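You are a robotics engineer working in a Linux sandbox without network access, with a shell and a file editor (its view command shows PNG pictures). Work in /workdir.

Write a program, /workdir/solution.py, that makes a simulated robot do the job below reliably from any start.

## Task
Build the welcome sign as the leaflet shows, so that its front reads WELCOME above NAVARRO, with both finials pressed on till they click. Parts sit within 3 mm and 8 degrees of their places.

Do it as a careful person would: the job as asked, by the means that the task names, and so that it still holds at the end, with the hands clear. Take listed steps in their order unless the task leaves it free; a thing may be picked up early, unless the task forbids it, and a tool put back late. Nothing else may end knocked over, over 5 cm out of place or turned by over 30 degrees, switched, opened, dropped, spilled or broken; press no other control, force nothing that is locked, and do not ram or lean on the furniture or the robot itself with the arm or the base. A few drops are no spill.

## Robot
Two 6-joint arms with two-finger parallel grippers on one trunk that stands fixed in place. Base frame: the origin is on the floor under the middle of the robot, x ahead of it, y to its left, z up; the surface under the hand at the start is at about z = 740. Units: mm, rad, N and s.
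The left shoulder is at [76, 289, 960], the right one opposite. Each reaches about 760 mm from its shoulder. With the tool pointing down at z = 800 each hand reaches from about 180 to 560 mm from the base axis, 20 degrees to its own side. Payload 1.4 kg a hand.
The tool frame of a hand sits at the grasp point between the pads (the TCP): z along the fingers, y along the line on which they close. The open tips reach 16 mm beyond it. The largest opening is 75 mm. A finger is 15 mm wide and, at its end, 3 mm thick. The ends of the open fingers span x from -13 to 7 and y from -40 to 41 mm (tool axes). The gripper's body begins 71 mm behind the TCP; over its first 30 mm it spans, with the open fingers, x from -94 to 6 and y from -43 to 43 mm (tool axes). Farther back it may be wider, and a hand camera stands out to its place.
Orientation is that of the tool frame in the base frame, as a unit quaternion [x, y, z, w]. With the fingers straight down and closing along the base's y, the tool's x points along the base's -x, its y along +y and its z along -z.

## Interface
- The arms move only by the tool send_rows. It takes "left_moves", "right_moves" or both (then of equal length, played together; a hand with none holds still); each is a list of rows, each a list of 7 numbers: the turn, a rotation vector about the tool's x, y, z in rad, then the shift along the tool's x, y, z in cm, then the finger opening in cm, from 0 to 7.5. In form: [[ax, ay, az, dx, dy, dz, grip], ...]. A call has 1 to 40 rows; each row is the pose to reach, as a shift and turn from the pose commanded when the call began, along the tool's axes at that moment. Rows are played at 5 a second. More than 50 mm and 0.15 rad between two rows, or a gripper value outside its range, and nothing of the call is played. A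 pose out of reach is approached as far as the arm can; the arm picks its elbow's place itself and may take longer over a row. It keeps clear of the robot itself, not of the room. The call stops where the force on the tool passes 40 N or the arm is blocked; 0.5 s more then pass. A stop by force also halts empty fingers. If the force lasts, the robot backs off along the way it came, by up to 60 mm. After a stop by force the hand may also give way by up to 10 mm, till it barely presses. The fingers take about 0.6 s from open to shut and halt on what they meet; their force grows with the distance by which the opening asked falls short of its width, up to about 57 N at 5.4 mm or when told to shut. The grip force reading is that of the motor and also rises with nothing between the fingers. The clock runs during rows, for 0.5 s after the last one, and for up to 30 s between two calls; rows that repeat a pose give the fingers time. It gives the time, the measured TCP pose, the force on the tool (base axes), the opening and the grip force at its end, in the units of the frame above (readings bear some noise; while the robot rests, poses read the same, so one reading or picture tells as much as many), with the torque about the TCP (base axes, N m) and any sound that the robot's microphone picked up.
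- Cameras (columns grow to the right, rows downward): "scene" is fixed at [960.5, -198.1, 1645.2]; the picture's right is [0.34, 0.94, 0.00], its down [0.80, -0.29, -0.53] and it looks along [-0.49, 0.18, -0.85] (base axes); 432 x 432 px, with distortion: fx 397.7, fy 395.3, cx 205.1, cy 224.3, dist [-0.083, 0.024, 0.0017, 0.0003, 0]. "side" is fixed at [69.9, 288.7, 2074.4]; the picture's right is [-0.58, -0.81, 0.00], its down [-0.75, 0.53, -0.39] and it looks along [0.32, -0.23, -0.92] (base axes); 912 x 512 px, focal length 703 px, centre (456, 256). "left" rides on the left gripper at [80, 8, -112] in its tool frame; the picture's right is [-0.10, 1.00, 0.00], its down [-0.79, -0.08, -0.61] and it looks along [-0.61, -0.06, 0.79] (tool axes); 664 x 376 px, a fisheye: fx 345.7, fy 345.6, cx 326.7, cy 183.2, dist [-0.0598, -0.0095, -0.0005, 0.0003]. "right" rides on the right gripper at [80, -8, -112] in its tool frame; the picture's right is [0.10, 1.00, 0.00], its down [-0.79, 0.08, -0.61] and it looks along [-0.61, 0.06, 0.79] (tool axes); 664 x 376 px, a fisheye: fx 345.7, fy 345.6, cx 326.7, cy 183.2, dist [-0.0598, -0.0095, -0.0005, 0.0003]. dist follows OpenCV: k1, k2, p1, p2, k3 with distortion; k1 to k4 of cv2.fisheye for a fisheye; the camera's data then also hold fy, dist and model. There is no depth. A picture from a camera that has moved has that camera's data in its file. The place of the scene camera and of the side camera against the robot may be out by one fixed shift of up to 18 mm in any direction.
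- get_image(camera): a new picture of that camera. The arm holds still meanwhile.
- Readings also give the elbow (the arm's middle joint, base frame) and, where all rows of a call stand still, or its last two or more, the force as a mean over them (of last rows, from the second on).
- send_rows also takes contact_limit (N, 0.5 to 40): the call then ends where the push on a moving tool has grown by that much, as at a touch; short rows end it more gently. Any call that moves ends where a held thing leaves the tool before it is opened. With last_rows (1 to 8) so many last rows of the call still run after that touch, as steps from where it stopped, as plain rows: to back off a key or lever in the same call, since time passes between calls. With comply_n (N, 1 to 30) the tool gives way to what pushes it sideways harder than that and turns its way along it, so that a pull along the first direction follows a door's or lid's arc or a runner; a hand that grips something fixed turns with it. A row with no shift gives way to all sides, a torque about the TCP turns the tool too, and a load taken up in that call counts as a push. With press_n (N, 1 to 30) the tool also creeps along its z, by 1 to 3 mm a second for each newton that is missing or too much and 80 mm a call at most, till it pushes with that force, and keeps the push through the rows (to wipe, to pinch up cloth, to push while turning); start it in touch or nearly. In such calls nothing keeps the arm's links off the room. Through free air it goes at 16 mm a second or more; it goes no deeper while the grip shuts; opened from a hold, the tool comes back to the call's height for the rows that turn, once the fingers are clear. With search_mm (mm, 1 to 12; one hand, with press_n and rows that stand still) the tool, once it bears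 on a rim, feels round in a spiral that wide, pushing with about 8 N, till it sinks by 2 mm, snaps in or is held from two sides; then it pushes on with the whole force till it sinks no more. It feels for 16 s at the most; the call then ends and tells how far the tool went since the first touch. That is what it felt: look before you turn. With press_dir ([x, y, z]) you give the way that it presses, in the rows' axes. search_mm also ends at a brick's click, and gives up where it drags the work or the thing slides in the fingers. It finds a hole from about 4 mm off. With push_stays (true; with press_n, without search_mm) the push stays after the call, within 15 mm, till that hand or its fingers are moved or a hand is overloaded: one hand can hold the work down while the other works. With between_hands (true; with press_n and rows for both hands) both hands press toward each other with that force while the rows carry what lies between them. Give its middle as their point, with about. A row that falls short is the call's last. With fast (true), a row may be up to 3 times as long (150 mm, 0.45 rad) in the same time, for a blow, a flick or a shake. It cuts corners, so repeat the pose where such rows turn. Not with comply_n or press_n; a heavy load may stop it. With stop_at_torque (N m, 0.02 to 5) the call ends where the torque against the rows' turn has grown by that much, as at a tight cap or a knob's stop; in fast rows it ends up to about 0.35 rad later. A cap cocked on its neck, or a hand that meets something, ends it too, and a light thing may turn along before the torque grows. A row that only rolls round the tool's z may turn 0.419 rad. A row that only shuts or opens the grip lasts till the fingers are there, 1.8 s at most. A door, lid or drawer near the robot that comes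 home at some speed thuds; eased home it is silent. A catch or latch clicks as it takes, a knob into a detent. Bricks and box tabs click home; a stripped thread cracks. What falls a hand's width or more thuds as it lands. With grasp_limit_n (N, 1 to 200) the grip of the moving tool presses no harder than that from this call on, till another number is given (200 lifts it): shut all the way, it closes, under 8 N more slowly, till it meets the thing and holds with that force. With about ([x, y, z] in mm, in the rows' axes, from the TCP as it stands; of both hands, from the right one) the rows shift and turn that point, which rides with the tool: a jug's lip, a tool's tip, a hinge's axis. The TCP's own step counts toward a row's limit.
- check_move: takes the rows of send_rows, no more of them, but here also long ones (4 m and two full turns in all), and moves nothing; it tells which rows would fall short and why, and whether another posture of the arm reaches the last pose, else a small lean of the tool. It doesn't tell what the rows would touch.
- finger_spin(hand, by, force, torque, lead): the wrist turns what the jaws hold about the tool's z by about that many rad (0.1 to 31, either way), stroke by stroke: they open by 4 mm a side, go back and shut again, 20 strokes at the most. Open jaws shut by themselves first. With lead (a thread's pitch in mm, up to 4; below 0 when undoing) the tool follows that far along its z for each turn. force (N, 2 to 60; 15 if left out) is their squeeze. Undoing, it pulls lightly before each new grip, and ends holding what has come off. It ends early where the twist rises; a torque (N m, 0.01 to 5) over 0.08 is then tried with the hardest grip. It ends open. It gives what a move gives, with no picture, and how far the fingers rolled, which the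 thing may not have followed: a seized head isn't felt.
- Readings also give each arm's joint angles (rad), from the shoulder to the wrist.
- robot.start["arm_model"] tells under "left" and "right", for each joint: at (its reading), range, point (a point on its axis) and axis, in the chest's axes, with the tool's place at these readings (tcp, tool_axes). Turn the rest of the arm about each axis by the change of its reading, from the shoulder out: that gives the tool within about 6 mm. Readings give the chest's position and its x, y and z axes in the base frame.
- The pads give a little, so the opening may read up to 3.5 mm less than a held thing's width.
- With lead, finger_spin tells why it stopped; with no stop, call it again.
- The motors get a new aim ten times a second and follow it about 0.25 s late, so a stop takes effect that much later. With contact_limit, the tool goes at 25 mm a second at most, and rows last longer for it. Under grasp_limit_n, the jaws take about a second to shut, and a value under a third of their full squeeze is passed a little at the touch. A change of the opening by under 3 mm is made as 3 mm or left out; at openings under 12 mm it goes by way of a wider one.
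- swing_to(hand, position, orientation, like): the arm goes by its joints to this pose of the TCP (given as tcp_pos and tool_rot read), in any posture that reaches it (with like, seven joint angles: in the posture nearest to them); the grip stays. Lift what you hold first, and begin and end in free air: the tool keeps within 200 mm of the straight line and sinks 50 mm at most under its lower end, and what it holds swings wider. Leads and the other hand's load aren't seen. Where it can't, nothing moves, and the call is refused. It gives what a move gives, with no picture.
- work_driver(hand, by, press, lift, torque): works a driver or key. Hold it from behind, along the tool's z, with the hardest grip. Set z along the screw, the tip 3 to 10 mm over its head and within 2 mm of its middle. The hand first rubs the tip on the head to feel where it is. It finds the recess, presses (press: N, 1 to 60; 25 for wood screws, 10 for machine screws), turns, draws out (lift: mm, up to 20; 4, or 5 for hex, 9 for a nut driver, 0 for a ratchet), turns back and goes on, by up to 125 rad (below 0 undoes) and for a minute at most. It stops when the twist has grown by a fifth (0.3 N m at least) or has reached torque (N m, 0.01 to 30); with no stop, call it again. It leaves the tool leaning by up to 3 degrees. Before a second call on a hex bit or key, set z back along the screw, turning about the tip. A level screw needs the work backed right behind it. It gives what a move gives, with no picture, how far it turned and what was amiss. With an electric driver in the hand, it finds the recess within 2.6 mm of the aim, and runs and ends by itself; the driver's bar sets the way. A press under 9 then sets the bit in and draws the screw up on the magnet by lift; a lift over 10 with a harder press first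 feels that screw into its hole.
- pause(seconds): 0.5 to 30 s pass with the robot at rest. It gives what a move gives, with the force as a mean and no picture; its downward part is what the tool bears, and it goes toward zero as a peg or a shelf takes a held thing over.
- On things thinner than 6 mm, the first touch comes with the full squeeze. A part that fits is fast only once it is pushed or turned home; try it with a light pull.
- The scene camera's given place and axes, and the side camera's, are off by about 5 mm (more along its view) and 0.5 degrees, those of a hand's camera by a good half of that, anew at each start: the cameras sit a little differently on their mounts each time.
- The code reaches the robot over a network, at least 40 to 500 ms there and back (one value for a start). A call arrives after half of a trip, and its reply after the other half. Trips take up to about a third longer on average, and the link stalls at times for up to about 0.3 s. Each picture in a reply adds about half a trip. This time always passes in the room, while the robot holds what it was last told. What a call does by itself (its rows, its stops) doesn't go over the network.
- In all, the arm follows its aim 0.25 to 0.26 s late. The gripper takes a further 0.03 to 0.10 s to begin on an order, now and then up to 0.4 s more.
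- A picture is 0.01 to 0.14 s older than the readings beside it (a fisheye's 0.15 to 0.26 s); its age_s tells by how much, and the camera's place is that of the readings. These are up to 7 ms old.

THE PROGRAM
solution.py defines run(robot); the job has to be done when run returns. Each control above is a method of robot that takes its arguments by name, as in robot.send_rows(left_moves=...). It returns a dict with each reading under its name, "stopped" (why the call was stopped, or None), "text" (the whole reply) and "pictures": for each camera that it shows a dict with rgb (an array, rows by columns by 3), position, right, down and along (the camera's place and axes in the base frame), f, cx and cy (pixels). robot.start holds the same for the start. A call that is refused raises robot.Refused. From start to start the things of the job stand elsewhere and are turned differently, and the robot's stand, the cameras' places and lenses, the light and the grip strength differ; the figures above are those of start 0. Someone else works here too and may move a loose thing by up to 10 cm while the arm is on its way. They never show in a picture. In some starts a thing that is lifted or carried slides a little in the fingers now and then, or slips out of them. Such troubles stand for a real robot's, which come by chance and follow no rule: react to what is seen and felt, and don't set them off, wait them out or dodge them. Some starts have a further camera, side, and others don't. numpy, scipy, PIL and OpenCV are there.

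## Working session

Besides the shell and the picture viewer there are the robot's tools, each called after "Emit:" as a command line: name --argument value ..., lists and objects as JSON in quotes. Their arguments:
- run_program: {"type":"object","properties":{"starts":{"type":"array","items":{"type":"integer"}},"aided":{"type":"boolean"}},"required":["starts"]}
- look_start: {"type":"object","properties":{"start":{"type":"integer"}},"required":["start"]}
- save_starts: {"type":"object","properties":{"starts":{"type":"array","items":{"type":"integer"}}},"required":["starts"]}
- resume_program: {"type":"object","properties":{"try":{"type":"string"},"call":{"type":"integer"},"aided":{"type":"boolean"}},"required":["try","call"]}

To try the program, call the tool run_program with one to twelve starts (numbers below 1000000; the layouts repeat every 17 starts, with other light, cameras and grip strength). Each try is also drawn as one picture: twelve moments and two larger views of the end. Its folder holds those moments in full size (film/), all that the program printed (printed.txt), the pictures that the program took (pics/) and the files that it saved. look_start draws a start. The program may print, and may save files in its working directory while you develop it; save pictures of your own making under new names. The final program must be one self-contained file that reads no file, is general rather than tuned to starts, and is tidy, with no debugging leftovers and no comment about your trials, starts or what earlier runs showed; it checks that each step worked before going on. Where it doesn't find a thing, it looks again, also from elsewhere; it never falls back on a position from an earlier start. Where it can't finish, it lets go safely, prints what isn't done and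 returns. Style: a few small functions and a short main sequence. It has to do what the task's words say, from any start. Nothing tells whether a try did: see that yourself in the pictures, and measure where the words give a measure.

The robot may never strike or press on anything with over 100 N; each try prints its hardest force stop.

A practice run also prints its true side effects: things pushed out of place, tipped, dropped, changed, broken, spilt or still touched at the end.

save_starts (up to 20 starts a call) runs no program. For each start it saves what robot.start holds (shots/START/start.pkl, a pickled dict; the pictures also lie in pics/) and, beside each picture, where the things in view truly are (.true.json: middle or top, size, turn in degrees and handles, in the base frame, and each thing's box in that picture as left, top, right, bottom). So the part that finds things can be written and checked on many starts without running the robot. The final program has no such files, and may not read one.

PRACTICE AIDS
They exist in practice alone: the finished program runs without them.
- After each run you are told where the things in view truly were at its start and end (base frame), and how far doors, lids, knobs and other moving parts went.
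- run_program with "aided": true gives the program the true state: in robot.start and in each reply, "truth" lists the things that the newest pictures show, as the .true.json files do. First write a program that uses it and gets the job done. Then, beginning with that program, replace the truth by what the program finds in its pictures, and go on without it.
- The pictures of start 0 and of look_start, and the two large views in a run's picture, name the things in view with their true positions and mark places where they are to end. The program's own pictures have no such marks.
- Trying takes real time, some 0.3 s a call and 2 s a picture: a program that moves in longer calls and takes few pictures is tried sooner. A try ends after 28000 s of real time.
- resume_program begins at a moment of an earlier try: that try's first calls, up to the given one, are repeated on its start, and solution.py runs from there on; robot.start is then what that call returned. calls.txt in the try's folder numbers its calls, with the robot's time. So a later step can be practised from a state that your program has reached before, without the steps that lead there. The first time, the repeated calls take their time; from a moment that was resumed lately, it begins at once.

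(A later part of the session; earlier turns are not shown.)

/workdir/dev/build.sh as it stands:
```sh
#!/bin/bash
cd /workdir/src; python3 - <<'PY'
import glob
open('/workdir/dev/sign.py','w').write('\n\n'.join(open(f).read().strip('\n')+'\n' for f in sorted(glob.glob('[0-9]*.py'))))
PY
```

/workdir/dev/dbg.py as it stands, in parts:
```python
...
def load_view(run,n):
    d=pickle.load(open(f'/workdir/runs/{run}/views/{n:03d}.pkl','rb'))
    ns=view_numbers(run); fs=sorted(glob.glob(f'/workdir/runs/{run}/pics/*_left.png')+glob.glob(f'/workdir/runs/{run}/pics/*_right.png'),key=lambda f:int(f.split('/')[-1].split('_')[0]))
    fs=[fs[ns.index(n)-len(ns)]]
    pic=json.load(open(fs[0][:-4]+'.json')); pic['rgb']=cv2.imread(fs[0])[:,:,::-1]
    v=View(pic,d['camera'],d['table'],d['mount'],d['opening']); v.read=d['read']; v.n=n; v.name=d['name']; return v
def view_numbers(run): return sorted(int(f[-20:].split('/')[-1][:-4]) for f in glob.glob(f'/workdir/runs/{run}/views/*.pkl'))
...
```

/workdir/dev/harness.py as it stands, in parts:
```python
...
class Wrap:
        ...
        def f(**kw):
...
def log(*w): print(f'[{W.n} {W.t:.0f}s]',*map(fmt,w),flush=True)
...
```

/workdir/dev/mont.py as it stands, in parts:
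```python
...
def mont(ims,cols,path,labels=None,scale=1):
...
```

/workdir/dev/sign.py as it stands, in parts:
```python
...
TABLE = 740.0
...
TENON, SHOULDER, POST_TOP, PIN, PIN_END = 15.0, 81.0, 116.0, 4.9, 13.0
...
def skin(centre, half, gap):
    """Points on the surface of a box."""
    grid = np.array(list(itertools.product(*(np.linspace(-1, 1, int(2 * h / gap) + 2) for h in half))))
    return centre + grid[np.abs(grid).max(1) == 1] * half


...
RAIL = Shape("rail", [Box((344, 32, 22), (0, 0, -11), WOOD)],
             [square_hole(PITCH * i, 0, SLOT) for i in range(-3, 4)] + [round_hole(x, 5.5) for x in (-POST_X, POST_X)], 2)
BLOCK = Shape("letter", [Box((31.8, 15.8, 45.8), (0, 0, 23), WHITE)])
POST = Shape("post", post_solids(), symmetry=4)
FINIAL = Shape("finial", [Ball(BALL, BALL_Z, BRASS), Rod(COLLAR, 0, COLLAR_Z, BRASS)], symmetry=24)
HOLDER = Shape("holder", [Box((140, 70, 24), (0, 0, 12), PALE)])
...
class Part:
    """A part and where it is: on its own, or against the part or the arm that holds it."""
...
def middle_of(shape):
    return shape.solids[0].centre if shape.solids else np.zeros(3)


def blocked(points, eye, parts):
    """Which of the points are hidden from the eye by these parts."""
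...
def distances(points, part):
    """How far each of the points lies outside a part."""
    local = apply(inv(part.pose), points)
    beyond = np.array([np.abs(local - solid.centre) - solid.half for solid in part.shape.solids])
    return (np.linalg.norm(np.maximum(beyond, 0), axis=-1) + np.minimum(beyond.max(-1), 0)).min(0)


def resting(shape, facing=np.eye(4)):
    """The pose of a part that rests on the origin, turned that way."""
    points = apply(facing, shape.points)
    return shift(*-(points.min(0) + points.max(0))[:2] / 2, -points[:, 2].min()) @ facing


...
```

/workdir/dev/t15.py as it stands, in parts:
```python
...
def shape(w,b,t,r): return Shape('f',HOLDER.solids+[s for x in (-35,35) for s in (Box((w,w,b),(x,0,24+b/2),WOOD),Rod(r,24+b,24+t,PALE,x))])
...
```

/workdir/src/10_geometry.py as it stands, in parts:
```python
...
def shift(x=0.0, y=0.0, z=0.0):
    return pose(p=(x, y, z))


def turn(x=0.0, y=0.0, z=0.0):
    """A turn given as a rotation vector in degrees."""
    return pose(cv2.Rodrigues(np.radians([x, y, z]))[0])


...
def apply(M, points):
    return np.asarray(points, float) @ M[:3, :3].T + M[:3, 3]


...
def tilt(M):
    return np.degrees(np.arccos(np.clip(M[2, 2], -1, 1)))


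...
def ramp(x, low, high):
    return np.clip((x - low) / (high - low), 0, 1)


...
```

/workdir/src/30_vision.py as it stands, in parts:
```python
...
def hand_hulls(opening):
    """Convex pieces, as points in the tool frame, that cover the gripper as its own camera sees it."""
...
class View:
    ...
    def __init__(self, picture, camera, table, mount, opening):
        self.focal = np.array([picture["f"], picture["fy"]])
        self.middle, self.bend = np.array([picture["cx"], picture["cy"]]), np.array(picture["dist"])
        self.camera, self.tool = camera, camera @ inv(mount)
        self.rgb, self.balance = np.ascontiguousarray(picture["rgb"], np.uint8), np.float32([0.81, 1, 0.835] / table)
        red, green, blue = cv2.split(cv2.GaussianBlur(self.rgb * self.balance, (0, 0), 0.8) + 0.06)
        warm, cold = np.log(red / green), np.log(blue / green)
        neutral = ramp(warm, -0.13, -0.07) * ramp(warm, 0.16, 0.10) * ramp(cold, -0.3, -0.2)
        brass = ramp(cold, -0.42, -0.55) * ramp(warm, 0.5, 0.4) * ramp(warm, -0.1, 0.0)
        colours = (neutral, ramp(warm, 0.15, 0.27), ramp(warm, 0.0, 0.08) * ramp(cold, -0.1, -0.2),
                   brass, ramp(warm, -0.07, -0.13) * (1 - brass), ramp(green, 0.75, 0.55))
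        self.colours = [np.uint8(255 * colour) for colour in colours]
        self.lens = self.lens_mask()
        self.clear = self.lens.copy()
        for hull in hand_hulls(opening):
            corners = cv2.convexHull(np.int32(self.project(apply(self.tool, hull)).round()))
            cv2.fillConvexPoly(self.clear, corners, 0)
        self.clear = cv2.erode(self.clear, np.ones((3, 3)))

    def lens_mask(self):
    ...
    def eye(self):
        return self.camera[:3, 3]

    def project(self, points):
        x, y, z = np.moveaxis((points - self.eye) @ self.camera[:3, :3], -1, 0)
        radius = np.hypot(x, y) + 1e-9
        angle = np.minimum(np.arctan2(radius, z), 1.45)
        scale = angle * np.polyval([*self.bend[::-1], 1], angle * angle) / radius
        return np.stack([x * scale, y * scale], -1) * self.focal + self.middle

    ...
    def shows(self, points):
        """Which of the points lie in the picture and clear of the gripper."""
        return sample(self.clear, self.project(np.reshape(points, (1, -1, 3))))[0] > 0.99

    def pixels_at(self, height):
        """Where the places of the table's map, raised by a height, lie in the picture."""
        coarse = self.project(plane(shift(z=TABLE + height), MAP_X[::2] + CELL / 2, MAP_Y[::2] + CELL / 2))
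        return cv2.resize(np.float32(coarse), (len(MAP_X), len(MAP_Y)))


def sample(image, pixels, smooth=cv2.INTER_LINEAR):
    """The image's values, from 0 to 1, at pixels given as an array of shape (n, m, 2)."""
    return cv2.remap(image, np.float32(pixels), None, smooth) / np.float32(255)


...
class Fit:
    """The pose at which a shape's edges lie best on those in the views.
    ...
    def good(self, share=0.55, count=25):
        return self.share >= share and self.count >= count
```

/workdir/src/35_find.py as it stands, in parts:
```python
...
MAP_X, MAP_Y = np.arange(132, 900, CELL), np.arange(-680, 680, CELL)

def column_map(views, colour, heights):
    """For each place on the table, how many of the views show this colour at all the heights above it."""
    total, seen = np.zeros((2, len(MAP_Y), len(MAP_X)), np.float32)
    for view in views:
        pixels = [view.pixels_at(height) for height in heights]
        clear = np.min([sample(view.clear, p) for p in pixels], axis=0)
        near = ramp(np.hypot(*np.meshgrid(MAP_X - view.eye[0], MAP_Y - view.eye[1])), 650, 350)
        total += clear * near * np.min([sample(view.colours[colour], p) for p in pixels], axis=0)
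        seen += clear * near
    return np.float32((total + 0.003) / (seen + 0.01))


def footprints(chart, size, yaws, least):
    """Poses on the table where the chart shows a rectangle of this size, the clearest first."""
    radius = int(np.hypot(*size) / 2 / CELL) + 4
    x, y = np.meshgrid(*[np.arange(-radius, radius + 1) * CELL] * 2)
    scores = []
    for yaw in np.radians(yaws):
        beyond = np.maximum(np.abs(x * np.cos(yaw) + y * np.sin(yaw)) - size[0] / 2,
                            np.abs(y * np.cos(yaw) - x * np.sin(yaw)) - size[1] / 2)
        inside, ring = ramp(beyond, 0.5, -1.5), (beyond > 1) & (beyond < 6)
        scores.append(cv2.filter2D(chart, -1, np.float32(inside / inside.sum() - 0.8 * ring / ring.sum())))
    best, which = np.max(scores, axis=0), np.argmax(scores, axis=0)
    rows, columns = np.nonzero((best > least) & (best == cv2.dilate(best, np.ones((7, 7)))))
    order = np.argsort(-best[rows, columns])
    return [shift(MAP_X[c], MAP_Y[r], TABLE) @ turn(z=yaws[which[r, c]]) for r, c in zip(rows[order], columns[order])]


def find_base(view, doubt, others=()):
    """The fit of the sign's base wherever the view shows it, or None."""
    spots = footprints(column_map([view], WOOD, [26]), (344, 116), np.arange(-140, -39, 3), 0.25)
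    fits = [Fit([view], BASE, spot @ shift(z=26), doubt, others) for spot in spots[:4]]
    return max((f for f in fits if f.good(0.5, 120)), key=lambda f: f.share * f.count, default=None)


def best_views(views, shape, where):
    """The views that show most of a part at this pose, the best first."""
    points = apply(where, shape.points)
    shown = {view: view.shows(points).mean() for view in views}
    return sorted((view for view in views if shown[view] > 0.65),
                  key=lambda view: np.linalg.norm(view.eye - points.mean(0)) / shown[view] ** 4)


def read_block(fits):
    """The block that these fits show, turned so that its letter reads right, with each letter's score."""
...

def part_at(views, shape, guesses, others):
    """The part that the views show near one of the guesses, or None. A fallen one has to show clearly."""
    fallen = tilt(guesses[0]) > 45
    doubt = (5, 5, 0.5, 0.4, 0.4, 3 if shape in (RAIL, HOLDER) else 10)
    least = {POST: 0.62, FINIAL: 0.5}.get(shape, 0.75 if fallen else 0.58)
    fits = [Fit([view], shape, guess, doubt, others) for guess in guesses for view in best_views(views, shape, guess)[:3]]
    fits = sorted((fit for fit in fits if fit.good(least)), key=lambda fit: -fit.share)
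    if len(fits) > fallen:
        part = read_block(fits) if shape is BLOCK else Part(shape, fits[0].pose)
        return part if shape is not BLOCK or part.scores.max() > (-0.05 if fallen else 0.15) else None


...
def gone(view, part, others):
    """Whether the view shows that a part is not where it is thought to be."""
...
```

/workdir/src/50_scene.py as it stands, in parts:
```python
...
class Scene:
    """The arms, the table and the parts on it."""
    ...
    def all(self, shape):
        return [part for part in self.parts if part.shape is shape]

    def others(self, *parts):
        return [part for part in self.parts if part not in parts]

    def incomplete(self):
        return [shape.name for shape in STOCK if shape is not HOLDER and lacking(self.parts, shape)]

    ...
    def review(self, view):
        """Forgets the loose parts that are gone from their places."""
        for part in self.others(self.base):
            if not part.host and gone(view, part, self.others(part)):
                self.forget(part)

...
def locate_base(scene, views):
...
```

View /workdir/tmp/a.png

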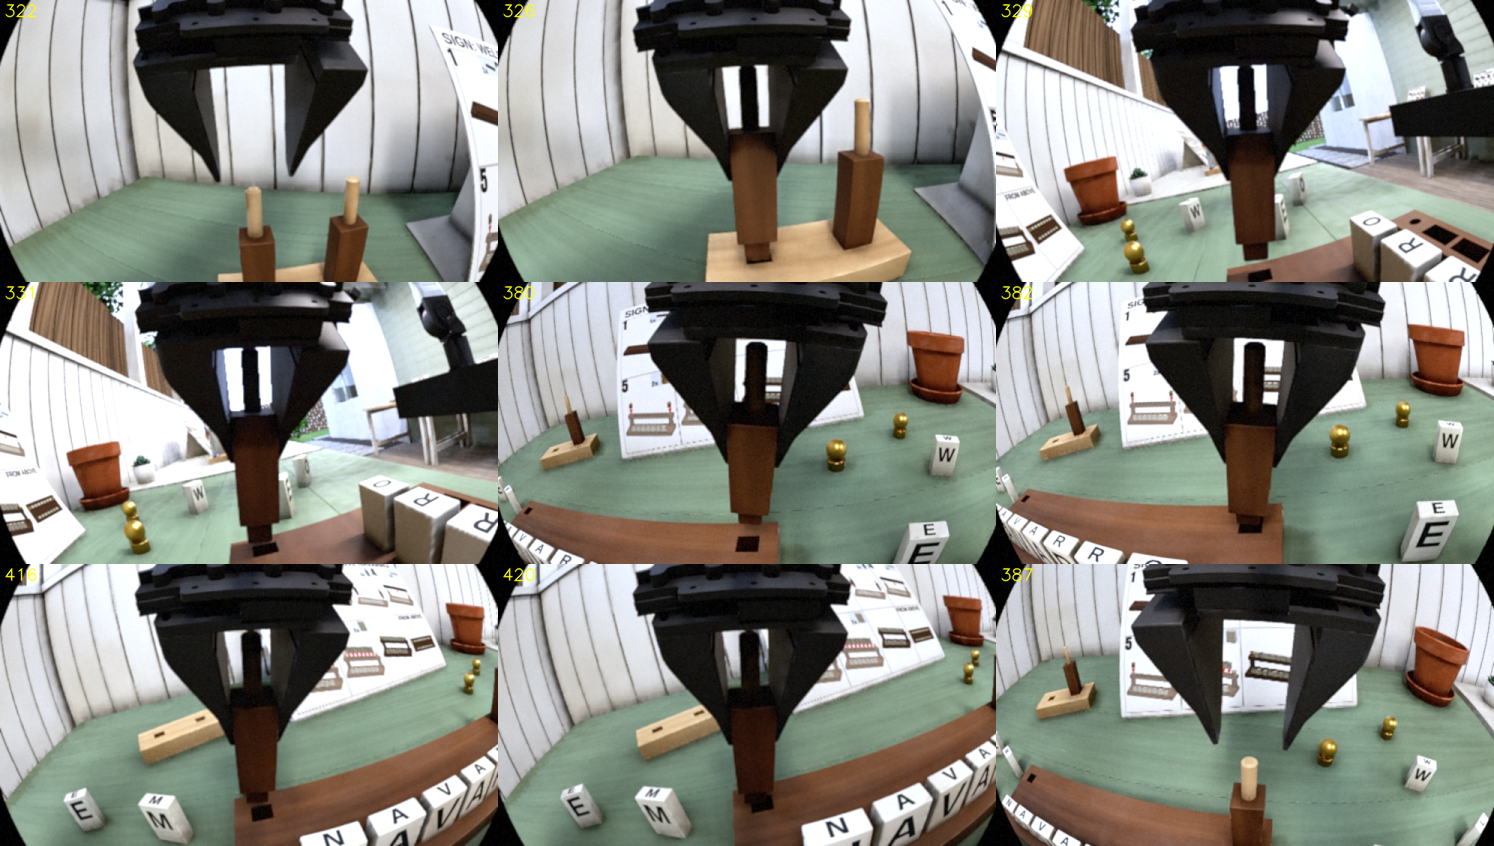

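```bash
cd /workdir/runs; for k in 0 1 2 5; do echo "-- $k"; awk '/take finial/{f=1} /== advance 7/&&g>1{f=0} /pressed/&&/snap/{g++} f' 024_start$k/log.txt | grep "take\|seated\|miss\|snap\|sunk" | cut -c1-110 | head -40; done
```

```text
-- 0
[384 738s] take finial right [ 629.2 -254.3  740. ]/-114.7/0.0 lean 35.02 final True
[395 769s]    miss [-0.19 -2.05  8.79 -0.41 -0.08  0.16]
[399 778s]    miss [ 0.63 -0.28  4.99 -0.06 -0.15 -0.07]
[401 781s]    miss [-0.92 -1.03 -0.44 -0.55  0.1   0.02]
[402 786s]    seated? [-0.38  4.52 15.28  1.59 -0.13  0.27]
[405 788s]    miss [-0.51 -0.82 11.54  0.1   0.11  0.55]
[407 792s]    miss [ 0.02 -0.96 -4.05 -0.17 -0.11 -0.17]
[410 798s]    miss [-1.32 -1.27 -0.24 -0.26  0.14  0.27]
[411 803s]    seated? [-0.12  3.96 15.51  1.41  0.05  0.04]
[414 806s]    miss [-0.08 -0.14 13.54  0.03  0.1  -0.1 ]
[417 812s]    miss [-0.51 -0.1  -0.42 -0.2  -0.16 -0.14]
[418 817s]    seated? [ 0.66  4.14 16.19  1.35 -0.01 -0.03]
[421 820s]    miss [-0.52 -1.42  8.26 -0.67 -0.1   0.19]
[423 823s]    miss [ 0.44 -0.61 -3.35 -0.53 -0.2  -0.22]
[425 826s]    miss [-0.67 -0.07  3.6  -0.21  0.14  0.33]
[428 832s]    miss [ 0.36 -1.41 -0.63 -0.67 -0.    0.2 ]
[429 837s]    seated? [-1.23 -2.1   3.96 -0.53  0.27  0.05]
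[432 842s] take finial left [460.7 159.2 856.2]/-109.4/0.0 lean 8.00 final False
[440] send_rows stopped=None {'heard': 'snap'}
[440 864s]    pressed 12 [-0.51  0.81 -2.49] [1.1, 0.0, 11.1] snap
[443 870s] take finial right [ 662.3 -302.7  740.1]/-90.3/0.0 lean 29.98 final True
[453 892s]    miss [ 0.73 -3.06 11.31 -1.31  0.14  0.03]
[455 895s]    miss [-0.33 -0.42  0.84 -0.04  0.11  0.21]
[456 900s]    seated? [ 1.19 -4.09  4.36 -0.8  -0.17 -0.21]
[459 905s] take finial right [ 513.3 -138.   853.5]/-70.3/0.0 lean 8.00 final False
[467] send_rows stopped=None {'heard': 'snap'}
[467 924s]    pressed 20 [-0.72 -0.01 -5.39] [-0.4, -0.1, 16.9] snap
-- 1
[417 886s] take finial right [ 643.6 -320.8  740.1]/-90.0/0.0 lean 24.99 final True
[429 920s]    sunk -3.47
[432 925s] take finial left [ 350.9 -168.7  740. ]/-145.9/0.4 lean 19.89 final True
[443 955s]    miss [ 1.33 -1.68 11.09 -2.74  1.   -0.6 ]
[445 958s]    miss [-0.38 -1.45 -0.77 -0.82  0.43 -0.02]
[446 963s]    seated? [ 0.5  -2.    3.32 -0.35 -0.13 -0.07]
[449 968s] take finial left [480.6 166.4 853.6]/-107.6/0.0 lean 8.00 final False
[455] send_rows stopped=None {'heard': 'snap'}
[455 980s]    pressed 12 [-0.61 -0.5  -2.51] [-1.4, 1.2, 10.5] snap
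[458 986s] take finial right [ 747.9 -168.5  740. ]/-80.0/0.0 lean 54.98 final False
[470 1014s]    sunk -0.19
[473 1020s] take finial right [ 605.2 -187.3  740. ]/-79.6/0.5 lean 19.56 final True
[482 1039s]    miss [-2.26  1.14  6.95 -0.08  0.38  0.11]
[484 1042s]    miss [-1.52 -1.01 -0.45  0.18 -0.18  0.15]
[485 1047s]    seated? [ 0.04 -1.32  3.42 -0.31  0.08 -0.02]
[488 1052s] take finial right [ 490.6 -137.   853.2]/-69.3/0.0 lean 8.00 final False
[496] send_rows stopped=None {'heard': 'snap'}
[496 1068s]    pressed 26 [-1.14  0.88 -5.88] [-2.2, -0.1, 22.7] snap
-- 2
[450 1085s] take finial right [ 612.8 -236.3  740.1]/-89.9/0.0 lean 19.99 final True
[464 1130s]    sunk -3.58
[467 1137s] take finial left [ 329.5 -157.3  740. ]/-109.3/0.5 lean 20.45 final True
[479 1172s]    miss [0.86 1.47 6.31 1.47 0.01 0.03]
[482 1180s]    miss [-1.82 -0.51 -0.66  0.23  0.2   0.21]
[483 1185s]    seated? [ 1.17  3.62 14.92  1.41 -0.59 -0.2 ]
[486 1189s]    miss [-0.3   1.3  13.52  1.58 -0.27 -0.08]
[488 1193s]    miss [-0.74  0.11  0.09  0.31  0.14  0.29]
[489 1199s]    seated? [ 0.78 -0.58  3.88 -0.04  0.05 -0.27]
[492 1205s] take finial left [476.6 153.1 854. ]/-109.4/0.0 lean 8.00 final False
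[500] send_rows stopped=None {'heard': 'snap'}
[500 1224s]    pressed 26 [-1.22 -0.29 -4.7 ] [-0.4, 0.3, 23.0] snap
[503 1232s] take finial right [ 672.9 -352.9  739.9]/-105.0/0.0 lean 35.00 final True
[513 1258s]    miss [ 1.85 -2.59 10.43 -1.05 -1.08  0.05]
[515 1262s]    miss [-0.17 -1.74 -0.11 -0.55 -0.29  0.55]
[516 1268s]    seated? [-0.42  5.31 15.36  1.68  0.13 -0.27]
[519 1272s]    miss [-0.52 -0.79 12.12 -0.33  0.08  0.07]
[521 1276s]    miss [ 0.33 -0.66 -1.12 -0.05 -0.22  0.27]
[522 1281s]    seated? [-0.72  5.14 14.94  1.64  0.33 -0.13]
[525 1285s]    miss [ 0.84  1.96 14.17  0.15  0.01 -0.13]
[527 1289s]    miss [-1.17  0.26  1.44 -0.12  0.06  0.14]
[528 1295s]    seated? [-0.77  7.53 14.74  2.18  0.13 -0.33]
[531 1299s]    miss [ 0.38  1.65 12.    0.03 -0.01 -0.09]
[533 1303s]    miss [ 0.43 -0.7  -0.95 -0.11 -0.11 -0.27]
[534 1308s]    seated? [ 0.96 -0.03  4.17  0.06 -0.22  0.01]
[537 1315s] take finial right [ 476.9 -147.7  853.2]/-69.9/0.0 lean 8.00 final False
[543] send_rows stopped=None {'heard': 'snap'}
[543 1331s]    pressed 12 [ 0.09 -0.21 -2.52] [4.3, 1.5, 11.6] snap
-- 5
[349 726s] take finial right [ 650.7 -245.   740. ]/-105.1/0.0 lean 30.01 final True
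[361 758s]    sunk -3.29
[364 763s] take finial left [ 384.3 -172.9  740. ]/-146.7/0.5 lean 24.59 final True
[376 798s]    miss [ 3.92  0.4  14.28 -0.22 -0.3  -0.32]
[378 802s]    miss [-1.16  1.51  0.46  0.42 -0.09  0.15]
[379 806s]    seated? [-0.72  5.68 16.02  1.69 -0.16  0.03]
[382 809s]    miss [-1.72 -0.24 13.89  0.13 -0.16  0.13]
[384 813s]    miss [-1.17 -1.57 -0.8  -0.51 -0.04  0.32]
[385 818s]    seated? [ 0.41  5.25 16.12  1.7  -0.12 -0.3 ]
[388 820s]    miss [-0.23  0.95 12.51  0.42 -0.18 -0.16]
[390 824s]    miss [ 0.6  -0.27 -0.17 -0.09 -0.2  -0.19]
[391 829s]    seated? [ 0.48 -1.44  4.73 -0.02 -0.05  0.1 ]
[394 834s] take finial left [501.9 190.8 853.2]/-103.9/0.0 lean 8.00 final False
[401] send_rows stopped=None {'heard': 'snap'}
[401 849s]    pressed 20 [ 0.2  -0.3  -3.09] [0.0, 0.1, 17.4] snap
[404 854s] take finial right [629.6 -96.4 740. ]/-60.0/0.0 lean 30.00 final True
[416 883s]    miss [-0.17 -0.55  9.35  0.01  0.7  -0.02]
[418 887s]    miss [ 0.82 -0.41  1.4   0.2  -0.08 -0.22]
[419 892s]    seated? [ 2.23 -0.7   3.57 -0.32 -0.2  -0.15]
[422 897s] take finial right [ 471.8 -108.4  854.9]/-65.1/0.0 lean 8.00 final False
[431] send_rows stopped=None {'heard': 'snap'}
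[431 916s]    pressed 31 [-3.13 -0.08 -9.9 ] [-1.8, -2.8, 26.6] snap
```

```bash
cd /workdir/dev; cat mont.py; python3 - <<'EOF'
from mont import mont
import cv2
ims=[cv2.imread(f'/workdir/shots/{k}/pics/000_scene.png')[:,:,::-1] for k in range(17)]
mont([i[60:400] for i in ims],5,'/workdir/tmp/a.png',list(range(17)),.85)
EOF
```

```text
import cv2,numpy as np
def mont(ims,cols,path,labels=None,scale=1):
    h=max(i.shape[0] for i in ims); w=max(i.shape[1] for i in ims)
    out=[]
    for k,i in enumerate(ims):
        c=np.zeros((h,w,3),np.uint8); c[:i.shape[0],:i.shape[1]]=i[:,:,::-1] if i.ndim==3 else i[:,:,None]
        if scale!=1: c=cv2.resize(c,None,fx=scale,fy=scale,interpolation=cv2.INTER_CUBIC if scale>1 else cv2.INTER_AREA)
        if labels is not None: cv2.putText(c,str(labels[k]),(4,16),0,0.55,(0,255,255),1,cv2.LINE_AA)
        out.append(c)
    while len(out)%cols: out.append(out[0]*0)
    cv2.imwrite(path,np.vstack([np.hstack(out[r:r+cols]) for r in range(0,len(out),cols)]))
```

View /workdir/tmp/a.png

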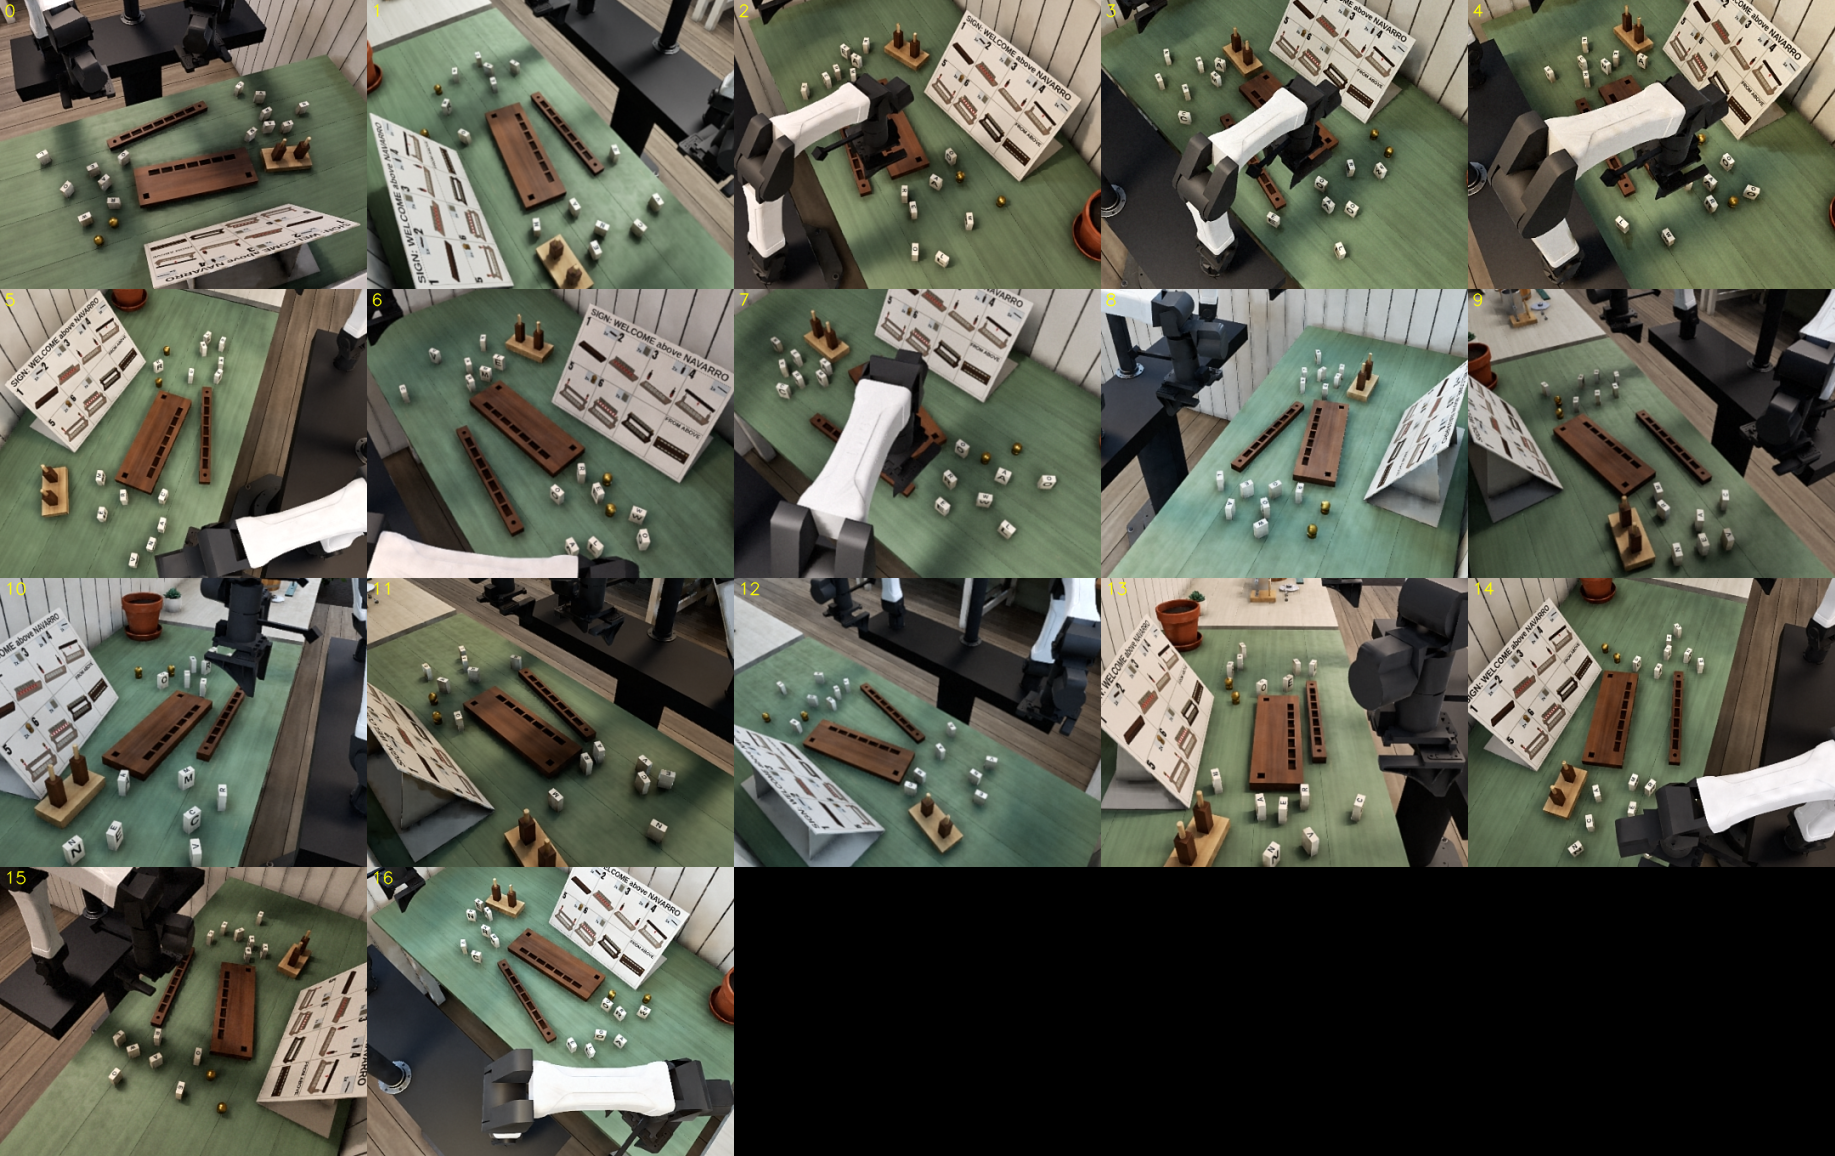

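```bash
cd /workdir/runs; for k in 0 1 5; do echo "-- $k"; awk '/take post/{f=1} /take rail/{f=0} f' 024_start$k/log.txt | grep "take\|seated\|miss\|sunk\|sight post" | cut -c1-110 | head -48; done
```

```text
-- 0
[312 567s] take post left [602.  254.2 749.3]/-104.5/0.4 lean 20.42 final True
[316 579s]    sight post [-1.04 -0.78  0.48  0.13  0.04  0.15] 0.84 0.84 126
[320 586s]    sight post [ 0.11 -1.31  0.67 -1.06 -0.09 -0.01] 0.90 0.90 100
[322 591s]    sight post [-0.11 -0.99  0.01 -0.63  0.07 -0.06] 0.82 0.84 99
[324 597s]    sunk -1.32
[327 604s] take post right [320.8 176.3 740. ]/-51.7/0.4 lean 19.62 final True
[331 619s]    sight post [ 0.78  5.81  2.78  0.13  0.27 -0.07] 0.80 0.86 138
[335 626s]    sight post [ 0.35 -1.13  2.47 -0.29 -0.36  0.03] 0.88 0.85 86
[337 631s]    sight post [-0.   -0.37  0.26  0.18  0.05 -0.02] 0.88 0.88 82
[337 631s]    miss [-2.51 -0.42 11.76  0.19 -0.08  0.11]
[340 638s]    sight post [-0.01 -0.03  0.18  0.18  0.02  0.03] 0.85 0.83 73
[340 638s]    miss [-0.29 -2.26 -1.51 -0.14  0.04 -0.01]
[342 641s]    sight post [-0.06  0.67  0.32  0.66  0.05  0.02] 0.93 0.96 75
[342 641s]    miss [ 0.64  0.31  0.6   0.56  0.02 -0.17]
[343 649s]    seated? [ 0.54 -1.03 -0.58 -0.37  0.08  0.05]
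[347 656s]    sight post [-0.17  1.58 -0.55  1.08  0.07 -0.16] 0.83 0.84 116
[347 656s] take post left [616.  320.8 749.4]/-104.0/0.6 lean 25.48 final True
[351 666s]    sight post [-2.34  1.31  0.21  0.04  0.03 -0.57] 0.90 0.89 113
[355 673s]    sight post [-0.4  -0.47  1.2  -0.52  0.27 -0.02] 0.83 0.80 94
[357 678s]    sight post [ 0.07  0.45 -0.31 -0.16  0.02  0.03] 0.86 0.89 93
[357 678s]    miss [ 1.    2.32 11.78 -0.15 -0.58  0.39]
[359 681s]    sight post [ 0.02 -0.76 -0.15 -0.59 -0.   -0.05] 0.88 0.89 80
[359 681s]    miss [ 0.53 -1.83 -1.21 -0.82  0.1  -0.25]
[360 689s]    seated? [-0.64 -0.93 -0.98 -0.1   0.17  0.07]
[364 696s]    sight post [-0.25  1.34 -0.93  0.98  0.17 -0.37] 0.87 0.88 101
-- 1
[251 504s] take post left [620.  346.2 749. ]/-89.5/0.5 lean 25.24 final True
[255 516s]    sight post [-0.14 -1.11 -0.44  0.16  0.13 -1.29] 0.80 0.81 113
[259 523s]    sight post [ 0.16 -3.53  0.76 -2.54 -0.1   0.08] 0.83 0.81 103
[261 528s]    sight post [ 0.25  2.97 -0.24  1.8  -0.15  0.01] 0.80 0.79 91
[263 534s]    sunk -0.67
[266 541s] take post right [327.1 224.2 740. ]/-36.3/0.9 lean 29.35 final True
[272 560s]    sight post [ 1.62  1.61  2.76  0.04 -0.57  0.65] 0.84 0.88 113
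[276 567s]    sight post [ 0.6   0.85  3.24  0.1  -0.29  0.18] 0.88 0.88 72
[278 573s]    sight post [ 0.12 -0.6  -0.01 -0.83 -0.11  0.05] 0.88 0.91 73
[278 573s]    miss [-4.47 -0.9  13.28 -0.5  -0.17  0.37]
[281 579s]    sight post [-0.02  0.71 -0.16  0.23 -0.01  0.01] 0.98 0.94 61
[281 579s]    miss [ 0.91 -1.32  0.55  0.09 -0.26 -0.6 ]
[282 587s]    seated? [-0.17  0.53 16.27  0.46 -0.2   0.24]
[285 592s]    sight post [ 0.03 -0.3   0.06 -0.62 -0.06  0.  ] 0.92 0.96 73
[285 592s]    miss [-0.98  0.47  7.82 -0.76 -0.24  0.21]
[287 595s]    sight post [ 0.02  0.93 -0.08  0.93  0.   -0.03] 0.98 0.97 64
[287 595s]    miss [ 1.36  2.25  1.26  1.22 -0.07 -0.18]
[289 598s]    sight post [ 0.03 -1.21  0.23 -1.1  -0.04  0.03] 0.90 0.94 63
[289 598s]    miss [ 0.2  -2.06 -0.94 -1.26 -0.08 -0.02]
[290 606s]    seated? [ 1.36  0.99 16.12  0.52 -0.39  0.3 ]
[293 610s]    sight post [ 0.12  1.39 -2.26  1.46 -0.1  -0.03] 0.99 0.97 69
[293 610s]    miss [-2.08  1.21  3.86  1.09 -0.24  0.31]
[295 614s]    sight post [ 0.   -0.26 -0.04 -0.03  0.   -0.05] 0.97 0.92 63
[295 614s]    miss [ 0.31 -0.09  0.17  0.05  0.19 -0.05]
[296 622s]    seated? [ 0.5  -2.09  0.42 -0.4   0.09 -0.12]
[300 629s]    sight post [ 0.04  0.63  0.24  0.96  0.01 -0.38] 0.93 0.93 101
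[300 629s] take post left [620.2 417.1 749.2]/-88.5/0.4 lean 25.30 final True
[304 640s]    sight post [ 0.06 -1.    0.3   0.05  0.38 -2.54] 0.85 0.85 113
[308 646s]    sight post [-0.08 -1.29 -0.12 -1.23  0.14  0.  ] 0.85 0.85 84
[310 651s]    sight post [ 0.23  1.07 -0.42  0.28 -0.09  0.  ] 0.96 0.96 74
[310 651s]    miss [ 2.22  0.1  10.55  0.3  -0.77  0.33]
[313 658s]    sight post [ 0.03 -0.21 -0.01 -0.42  0.01 -0.1 ] 0.97 0.99 72
[313 658s]    miss [ 0.44 -0.32 -0.83 -0.46 -0.07 -0.01]
[314 666s]    seated? [ 0.08 -1.12 -1.58 -0.2  -0.02  0.05]
[318 672s]    sight post [-0.18  1.12 -0.6   1.18  0.38  0.25] 0.88 0.88 104
-- 5
[242 472s] take post left [768.2 401.6 749.2]/27.8/0.5 lean 70.43 final False
[246 485s]    sight post [-2.32  4.2   1.47  0.43 -0.1   1.17] 0.83 0.87 82
[250 492s]    sight post [-0.89 -0.31  0.67 -0.01  0.49  0.07] 0.94 0.94 49
[252 499s]    sight post [-0.46 -0.37  0.02 -0.23  0.25  0.11] 0.96 0.96 49
[255 508s]    sunk -1.46
[258 514s] take post right [555.1  -1.8 740. ]/-57.5/0.3 lean 24.72 final True
[264 532s]    sight post [-1.4   1.07  2.76  0.05 -0.06  0.3 ] 0.91 0.90 117
[268 540s]    sight post [ 0.01 -0.13  2.24 -0.81  0.05  0.03] 0.87 0.89 71
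[270 545s]    sight post [-0.06  0.95  0.04  0.82  0.05 -0.02] 0.92 0.92 66
[270 545s]    miss [-4.42  2.23 13.38  0.95  0.06  0.28]
[272 548s]    sight post [ 0.02 -0.06 -0.02  0.02 -0.02 -0.01] 0.97 0.97 60
[272 548s]    miss [ 0.88  0.56 -0.45 -0.01 -0.28 -0.07]
[273 556s]    seated? [ 1.49 -1.11 -0.1  -0.39 -0.03 -0.25]
[277 563s]    sight post [ 0.28  0.51 -0.09  0.59 -0.35  0.12] 0.84 0.84 107
[277 563s] take post left [801.8 340.8 749.1]/-61.4/0.5 lean 70.40 final False
[283 581s]    sight post [-2.02 -0.98  1.86  0.1   0.09  0.42] 0.72 0.72 71
[287 587s]    sight post [-0.1  -1.18  0.41 -0.43  0.11 -0.13] 0.70 0.77 64
[289 592s]    sight post [ 0.57  0.76  0.1   0.22 -0.13  0.07] 0.89 0.89 65
[292 602s]    sunk -0.24
[295 607s] take post left [585.8 317.1 740. ]/-96.7/0.9 lean 19.31 final True
[299 618s]    sight post [ 0.86  0.35 -0.34  1.28  0.86  1.06] 0.81 0.94 129
[303 625s]    sight post [ 0.06 -1.63  1.57 -0.42  0.19 -0.02] 0.86 0.86 95
[305 629s]    sight post [-0.   -0.94 -0.61 -1.1   0.03  0.07] 0.86 0.86 84
[305 629s]    miss [-2.08 -1.49 12.21 -1.17 -0.02  0.35]
[307 632s]    sight post [ 0.09  0.87 -0.14  0.42 -0.05  0.04] 0.95 0.96 76
[307 632s]    miss [ 1.31 -0.33 -2.71  0.21 -0.2  -0.26]
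[309 636s]    sight post [ 0.11  0.3   0.13  0.26 -0.08 -0.02] 0.95 0.93 73
[309 636s]    miss [-1.28 -1.73  0.33  0.05  0.03  0.12]
[310 644s]    seated? [-0.21 -1.45 -0.22 -0.15  0.09 -0.15]
[314 650s]    sight post [ 0.3   1.05 -0.62  0.97 -0.11 -0.09] 0.93 0.93 108
```

```bash
cd /workdir; cp -r src tmp/src_024; python3 - <<'EOF'
import re
def sub(f,a,b,n=1):
    s=open('src/'+f).read(); assert s.count(a)>=1,(f,a); assert n==0 or s.count(a)==n,(f,a,s.count(a)); open('src/'+f,'w').write(s.replace(a,b))
def between(f,a,b,new):
    s=open('src/'+f).read(); i=s.index(a); j=s.index(b,i) if b else len(s); open('src/'+f,'w').write(s[:i]+new+s[j:])

# ---- vision: masks
sub('30_vision.py','''        for hull in hand_hulls(opening):
            corners = cv2.convexHull(np.int32(self.project(apply(self.tool, hull)).round()))
            cv2.fillConvexPoly(self.clear, corners, 0)
        self.clear = cv2.erode(self.clear, np.ones((3, 3)))
''','''''')
sub('30_vision.py','''        self.clear = self.lens.copy()
''','''        self.clear = blank(self.lens, (self.project(apply(self.tool, hull)) for hull in hand_hulls(opening)))
        self.clear = cv2.erode(self.clear, np.ones((3, 3)))
''')
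sub('30_vision.py','''def sample(image,''','''def blank(mask, groups):
    """A copy of a mask, with the convex hull of each group of pixels set to 0."""
    mask = mask.copy()
    for pixels in groups:
        cv2.fillConvexPoly(mask, cv2.convexHull(np.int32(pixels.round())), 0)
    return mask


def sample(image,''')

between('35_find.py','def column_map','def footprints','''def column_map(views, colour, heights, known=()):
    """For each place on the table, how many of the views show this colour at all the heights above it.

    What the known parts account for is left out.
    """
    bodies = [apply(part.pose, skin(solid.centre, solid.half + 2, 60))
              for part in known for solid in part.shape.solids if solid.colour == colour]
    total, seen = np.zeros((2, len(MAP_Y), len(MAP_X)), np.float32)
    for view in views:
        pixels, unknown = [view.pixels_at(height) for height in heights], blank(view.clear, map(view.project, bodies))
        clear = np.min([sample(unknown, p) for p in pixels], axis=0) * ramp(from_point(view.eye), 650, 350)
        total += clear * np.min([sample(view.colours[colour], p) for p in pixels], axis=0)
        seen += clear
    return np.float32((total + 0.003) / (seen + 0.01))


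def from_point(point):
    """A map of the distance from a point."""
    return np.hypot(*np.meshgrid(MAP_X - point[0], MAP_Y - point[1]))


''')
between('35_find.py','def part_at',None,'''def cover(view, part, others):
    """How much of a part's body the view shows in its colour; 1 if the view cannot tell."""
    body = part.shape.solids[0]
    points = apply(part.pose, skin(body.centre, body.half * 0.6, 8))
    seen = view.shows(points) & ~blocked(points, view.eye, others)
    if seen.mean() < 0.7 or np.linalg.norm(part.middle - view.eye) > 330:
        return 1.0
    return sample(view.colours[body.colour], view.project(points[None, seen])).mean()


def part_at(views, shape, guesses, others):
    """The part that the views show near one of the guesses, or None. A fallen one has to show in two of them."""
    fallen = tilt(guesses[0]) > 45
    doubt = (5, 5, 0.5, 0.4, 0.4, 3 if shape in (RAIL, HOLDER) else 10)
    least = {POST: 0.62, FINIAL: 0.5}.get(shape, 0.7 if fallen else 0.58)
    fits = [Fit([view], shape, guess, doubt, others) for guess in guesses for view in best_views(views, shape, guess)[:3]]
    fits = sorted((fit for fit in fits if fit.good(least)), key=lambda fit: -fit.share)
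    fits = [fit for fit in fits if np.linalg.norm(apply(fit.pose - fits[0].pose, middle_of(shape))) < 8]
    if len(fits) > fallen:
        part = read_block(fits) if shape is BLOCK else Part(shape, fits[0].pose)
        return part if shape is not BLOCK or part.scores.max() > (-0.05 if fallen else 0.15) else None


FORWARD, BACKWARD, SIDEWAYS = turn(x=90), turn(x=-90), turn(y=90)
STANDING = (  # how parts stand or lie on the table: the heights to look for their colour at, their outline and their turns
    (RAIL, [21], (344, 32), [np.eye(4)]), (HOLDER, [23], (140, 70), [np.eye(4)]),
    (BLOCK, [10, 25, 40], (34, 20), [np.eye(4)]), (FINIAL, [8, 29], (22, 22), [np.eye(4)]),
    (POST, [28, 54, 80], (26, 26), [turn(z=yaw) for yaw in (0, 30, 60)]))
FALLEN = ((BLOCK, [4, 14], (32, 46), [FORWARD]), (BLOCK, [6, 28], (46, 18), [SIDEWAYS]),
          (FINIAL, [8, 16], (22, 36), [FORWARD, BACKWARD]), (POST, [6, 20], (24, 82), [FORWARD, BACKWARD]),
          (RAIL, [31], (344, 22), [FORWARD, BACKWARD]))
STOCK = {RAIL: 1, HOLDER: 1, BLOCK: 14, POST: 2, FINIAL: 2}


def lacking(parts, shape):
    return sum(part.shape is shape for part in parts) < STOCK[shape]


def guesses_for(views, parts, area, floor, shape, heights, size, facings):
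    """Groups of poses at which the views may show a part of this shape, on a floor that high above the table."""
    for holder in (part for part in parts if part.shape is HOLDER and shape is POST and tilt(facings[0]) < 45):
        yield from ([holder.pose @ shift(x, 0, 24 - TENON)] for x in (-35, 35))
    chart = column_map(views, shape.solids[0].colour, np.add(heights, floor), parts) * area
    for spot in footprints(chart, size, np.arange(-180, 0, 3 if shape is RAIL else 10), 0.25)[:2 * STOCK[shape] + 4]:
        yield [shift(z=floor) @ spot @ resting(shape, facing) for facing in facings]


def find_parts(views, parts, area, looks, floor=0):
    """Adds to the list of parts the lacking ones that the views show within an area of the table."""
    def vacant(part):
        foot = apply(part.pose, [0, 0, 22]) if part.shape is POST else part.middle
        return all(distances(np.array([part.middle, foot]), other).min() > 3 for other in parts)

    for shape, *look in looks:
        for guesses in guesses_for(views, parts, area, floor, shape, *look) if lacking(parts, shape) else ():
            if lacking(parts, shape) and vacant(Part(shape, guesses[0])):
                part = part_at(views, shape, guesses, list(parts))
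                if part and vacant(part):
                    log("found", part, part.pose, np.sort([cover(view, part, parts) for view in views])[:3])
                    parts.append(part)


def stray(views, parts, area):
    """The place where the views show the colour of a lacking part most clearly, or None."""
    colours = {shape.solids[0].colour for shape in (BLOCK, FINIAL, POST, RAIL) if lacking(parts, shape)}
    chart = cv2.blur(np.max([area * 0] + [area * column_map(views, colour, [10], parts) for colour in colours], axis=0), (9, 9))
    row, column = np.unravel_index(chart.argmax(), chart.shape)
    return np.array([MAP_X[column], MAP_Y[row], TABLE]) if chart.max() > 0.4 else None
''')
sub('50_scene.py','gone(view, part, self.others(part))','cover(view, part, self.others(part)) < 0.3')
EOF
cat > dev/t16.py <<'EOF'
"offline: first survey pass of runs"
from harness import *
import sys
for run in sys.argv[1:]:
    lo,hi=(48,999) if run<'02' else (50,80)
    if run<'02': n0,(arms,base)=pickle.load(open(f'/workdir/runs/{run}/cal.pkl','rb'))
    else: arms,base=[],None
    views=[load_view(run,n) for n in view_numbers(run) if lo<n<=hi]
    if base is None: base=max((f for f in (find_base(v,(5,5,2,.4,.4,2)) for v in views) if f),key=lambda f:f.count).pose
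    scene=Scene(arms,base); scene.chart(views); locate_base(scene,views)
    cov=[]; sign.log=lambda *w: cov.append(w[-1][0])
    area=np.float32((scene.from_edge > 0) & (scene.from_leaflet > -10) & (np.minimum(from_point((60,300)),from_point((60,-300)))<790))
    t=time.time(); find_parts(views, scene.parts, area, STANDING); t=time.time()-t
    sp=[]
    for i in range(8):
        s=stray(views,scene.parts,area)
        if s is None: break
        sp.append(s[:2].astype(int)); area=area*(from_point(s)>45)
    print(run,f'{t:.0f}s',scene.incomplete(),len(scene.all(BLOCK)),np.sort(cov)[:4],*sp)
EOF
bash dev/build.sh; cd dev; python3 t16.py 013_start{0,1,3,4,5,6} 024_start{0,1,2,3,5,6}
```

```text
013_start0 7s [] 14 [0.92 0.95 0.96 0.96]
013_start1 11s ['letter', 'finial'] 4 [0.89 0.92 0.95 0.96] [698 -50] [532 392] [708 116] [702  52] [ 468 -386] [512 276] [490 354] [ 478 -232]
013_start3 6s [] 14 [0.8  0.94 0.97 0.99]
013_start4 7s ['letter'] 12 [0.9  0.91 0.92 0.93] [650 160] [ 222 -276] [ 784 -218] [ 230 -330] [ 302 -352] [634  10] [632 -64] [ 638 -190]
013_start5 7s [] 14 [0.95 0.96 0.96 0.98]
013_start6 6s [] 14 [0.82 0.93 0.94 0.95]
024_start0 7s ['letter'] 13 [0.91 0.94 0.96 0.97] [ 712 -158] [732 150] [716 -68] [736 204] [736 678] [636 678] [726  90] [718 -14]
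024_start1 7s ['letter'] 13 [0.92 0.95 0.96 0.98] [698 -36] [732 290] [724 220] [704  50] [320 382] [712 134] [ 532 -652] [ 372 -652]
024_start2 7s ['letter'] 12 [0.84 0.85 0.86 0.98] [678  68] [ 616 -174] [818 118] [576 338] [ 744 -258] [ 752 -312] [ 730 -196] [744 678]
024_start3 7s ['letter'] 11 [0.52 0.68 0.94 0.97] [280 306] [ 242 -278] [364 384] [ 668 -198] [650 148] [660 -82] [654  30] [ 664 -144]
024_start5 7s [] 14 [0.91 0.96 0.97 0.97]
024_start6 7s ['letter'] 13 [0.77 0.86 0.94 0.95] [658 128] [778 184] [ 758 -242] [504 384] [ 718 -104] [718 170] [ 742 -188] [702 -50]
```

```bash
cd /workdir/dev; cat > t19.py <<'EOF'
from harness import *
import sys
ims=[]
for run in sys.argv[1:]:
    lo,hi=(48,999) if run<'02' else (50,80)
    views=[load_view(run,n) for n in view_numbers(run) if lo<n<=hi]
    scene=Scene([],np.eye(4)); scene.chart(views)
    w=column_map(views,WHITE,[10]); g=column_map(views,GREEN,[0])
    im=np.uint8(np.dstack([w,np.maximum(w,g*.5),w])*255)
    for m,c in((scene.from_edge>0,(255,0,0)),(scene.from_leaflet<0,(255,0,255))):
        cv2.drawContours(im,cv2.findContours(np.uint8(m),cv2.RETR_LIST,cv2.CHAIN_APPROX_SIMPLE)[0],-1,c,1)
    ims.append(np.ascontiguousarray(im.transpose(1,0,2)[::-1,::-1]))
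mont(ims,2,'/workdir/tmp/a.png',sys.argv[1:],1)
EOF
python3 t19.py 013_start1 013_start4 024_start{0,2,3,6}
```

```text
(no output)
```

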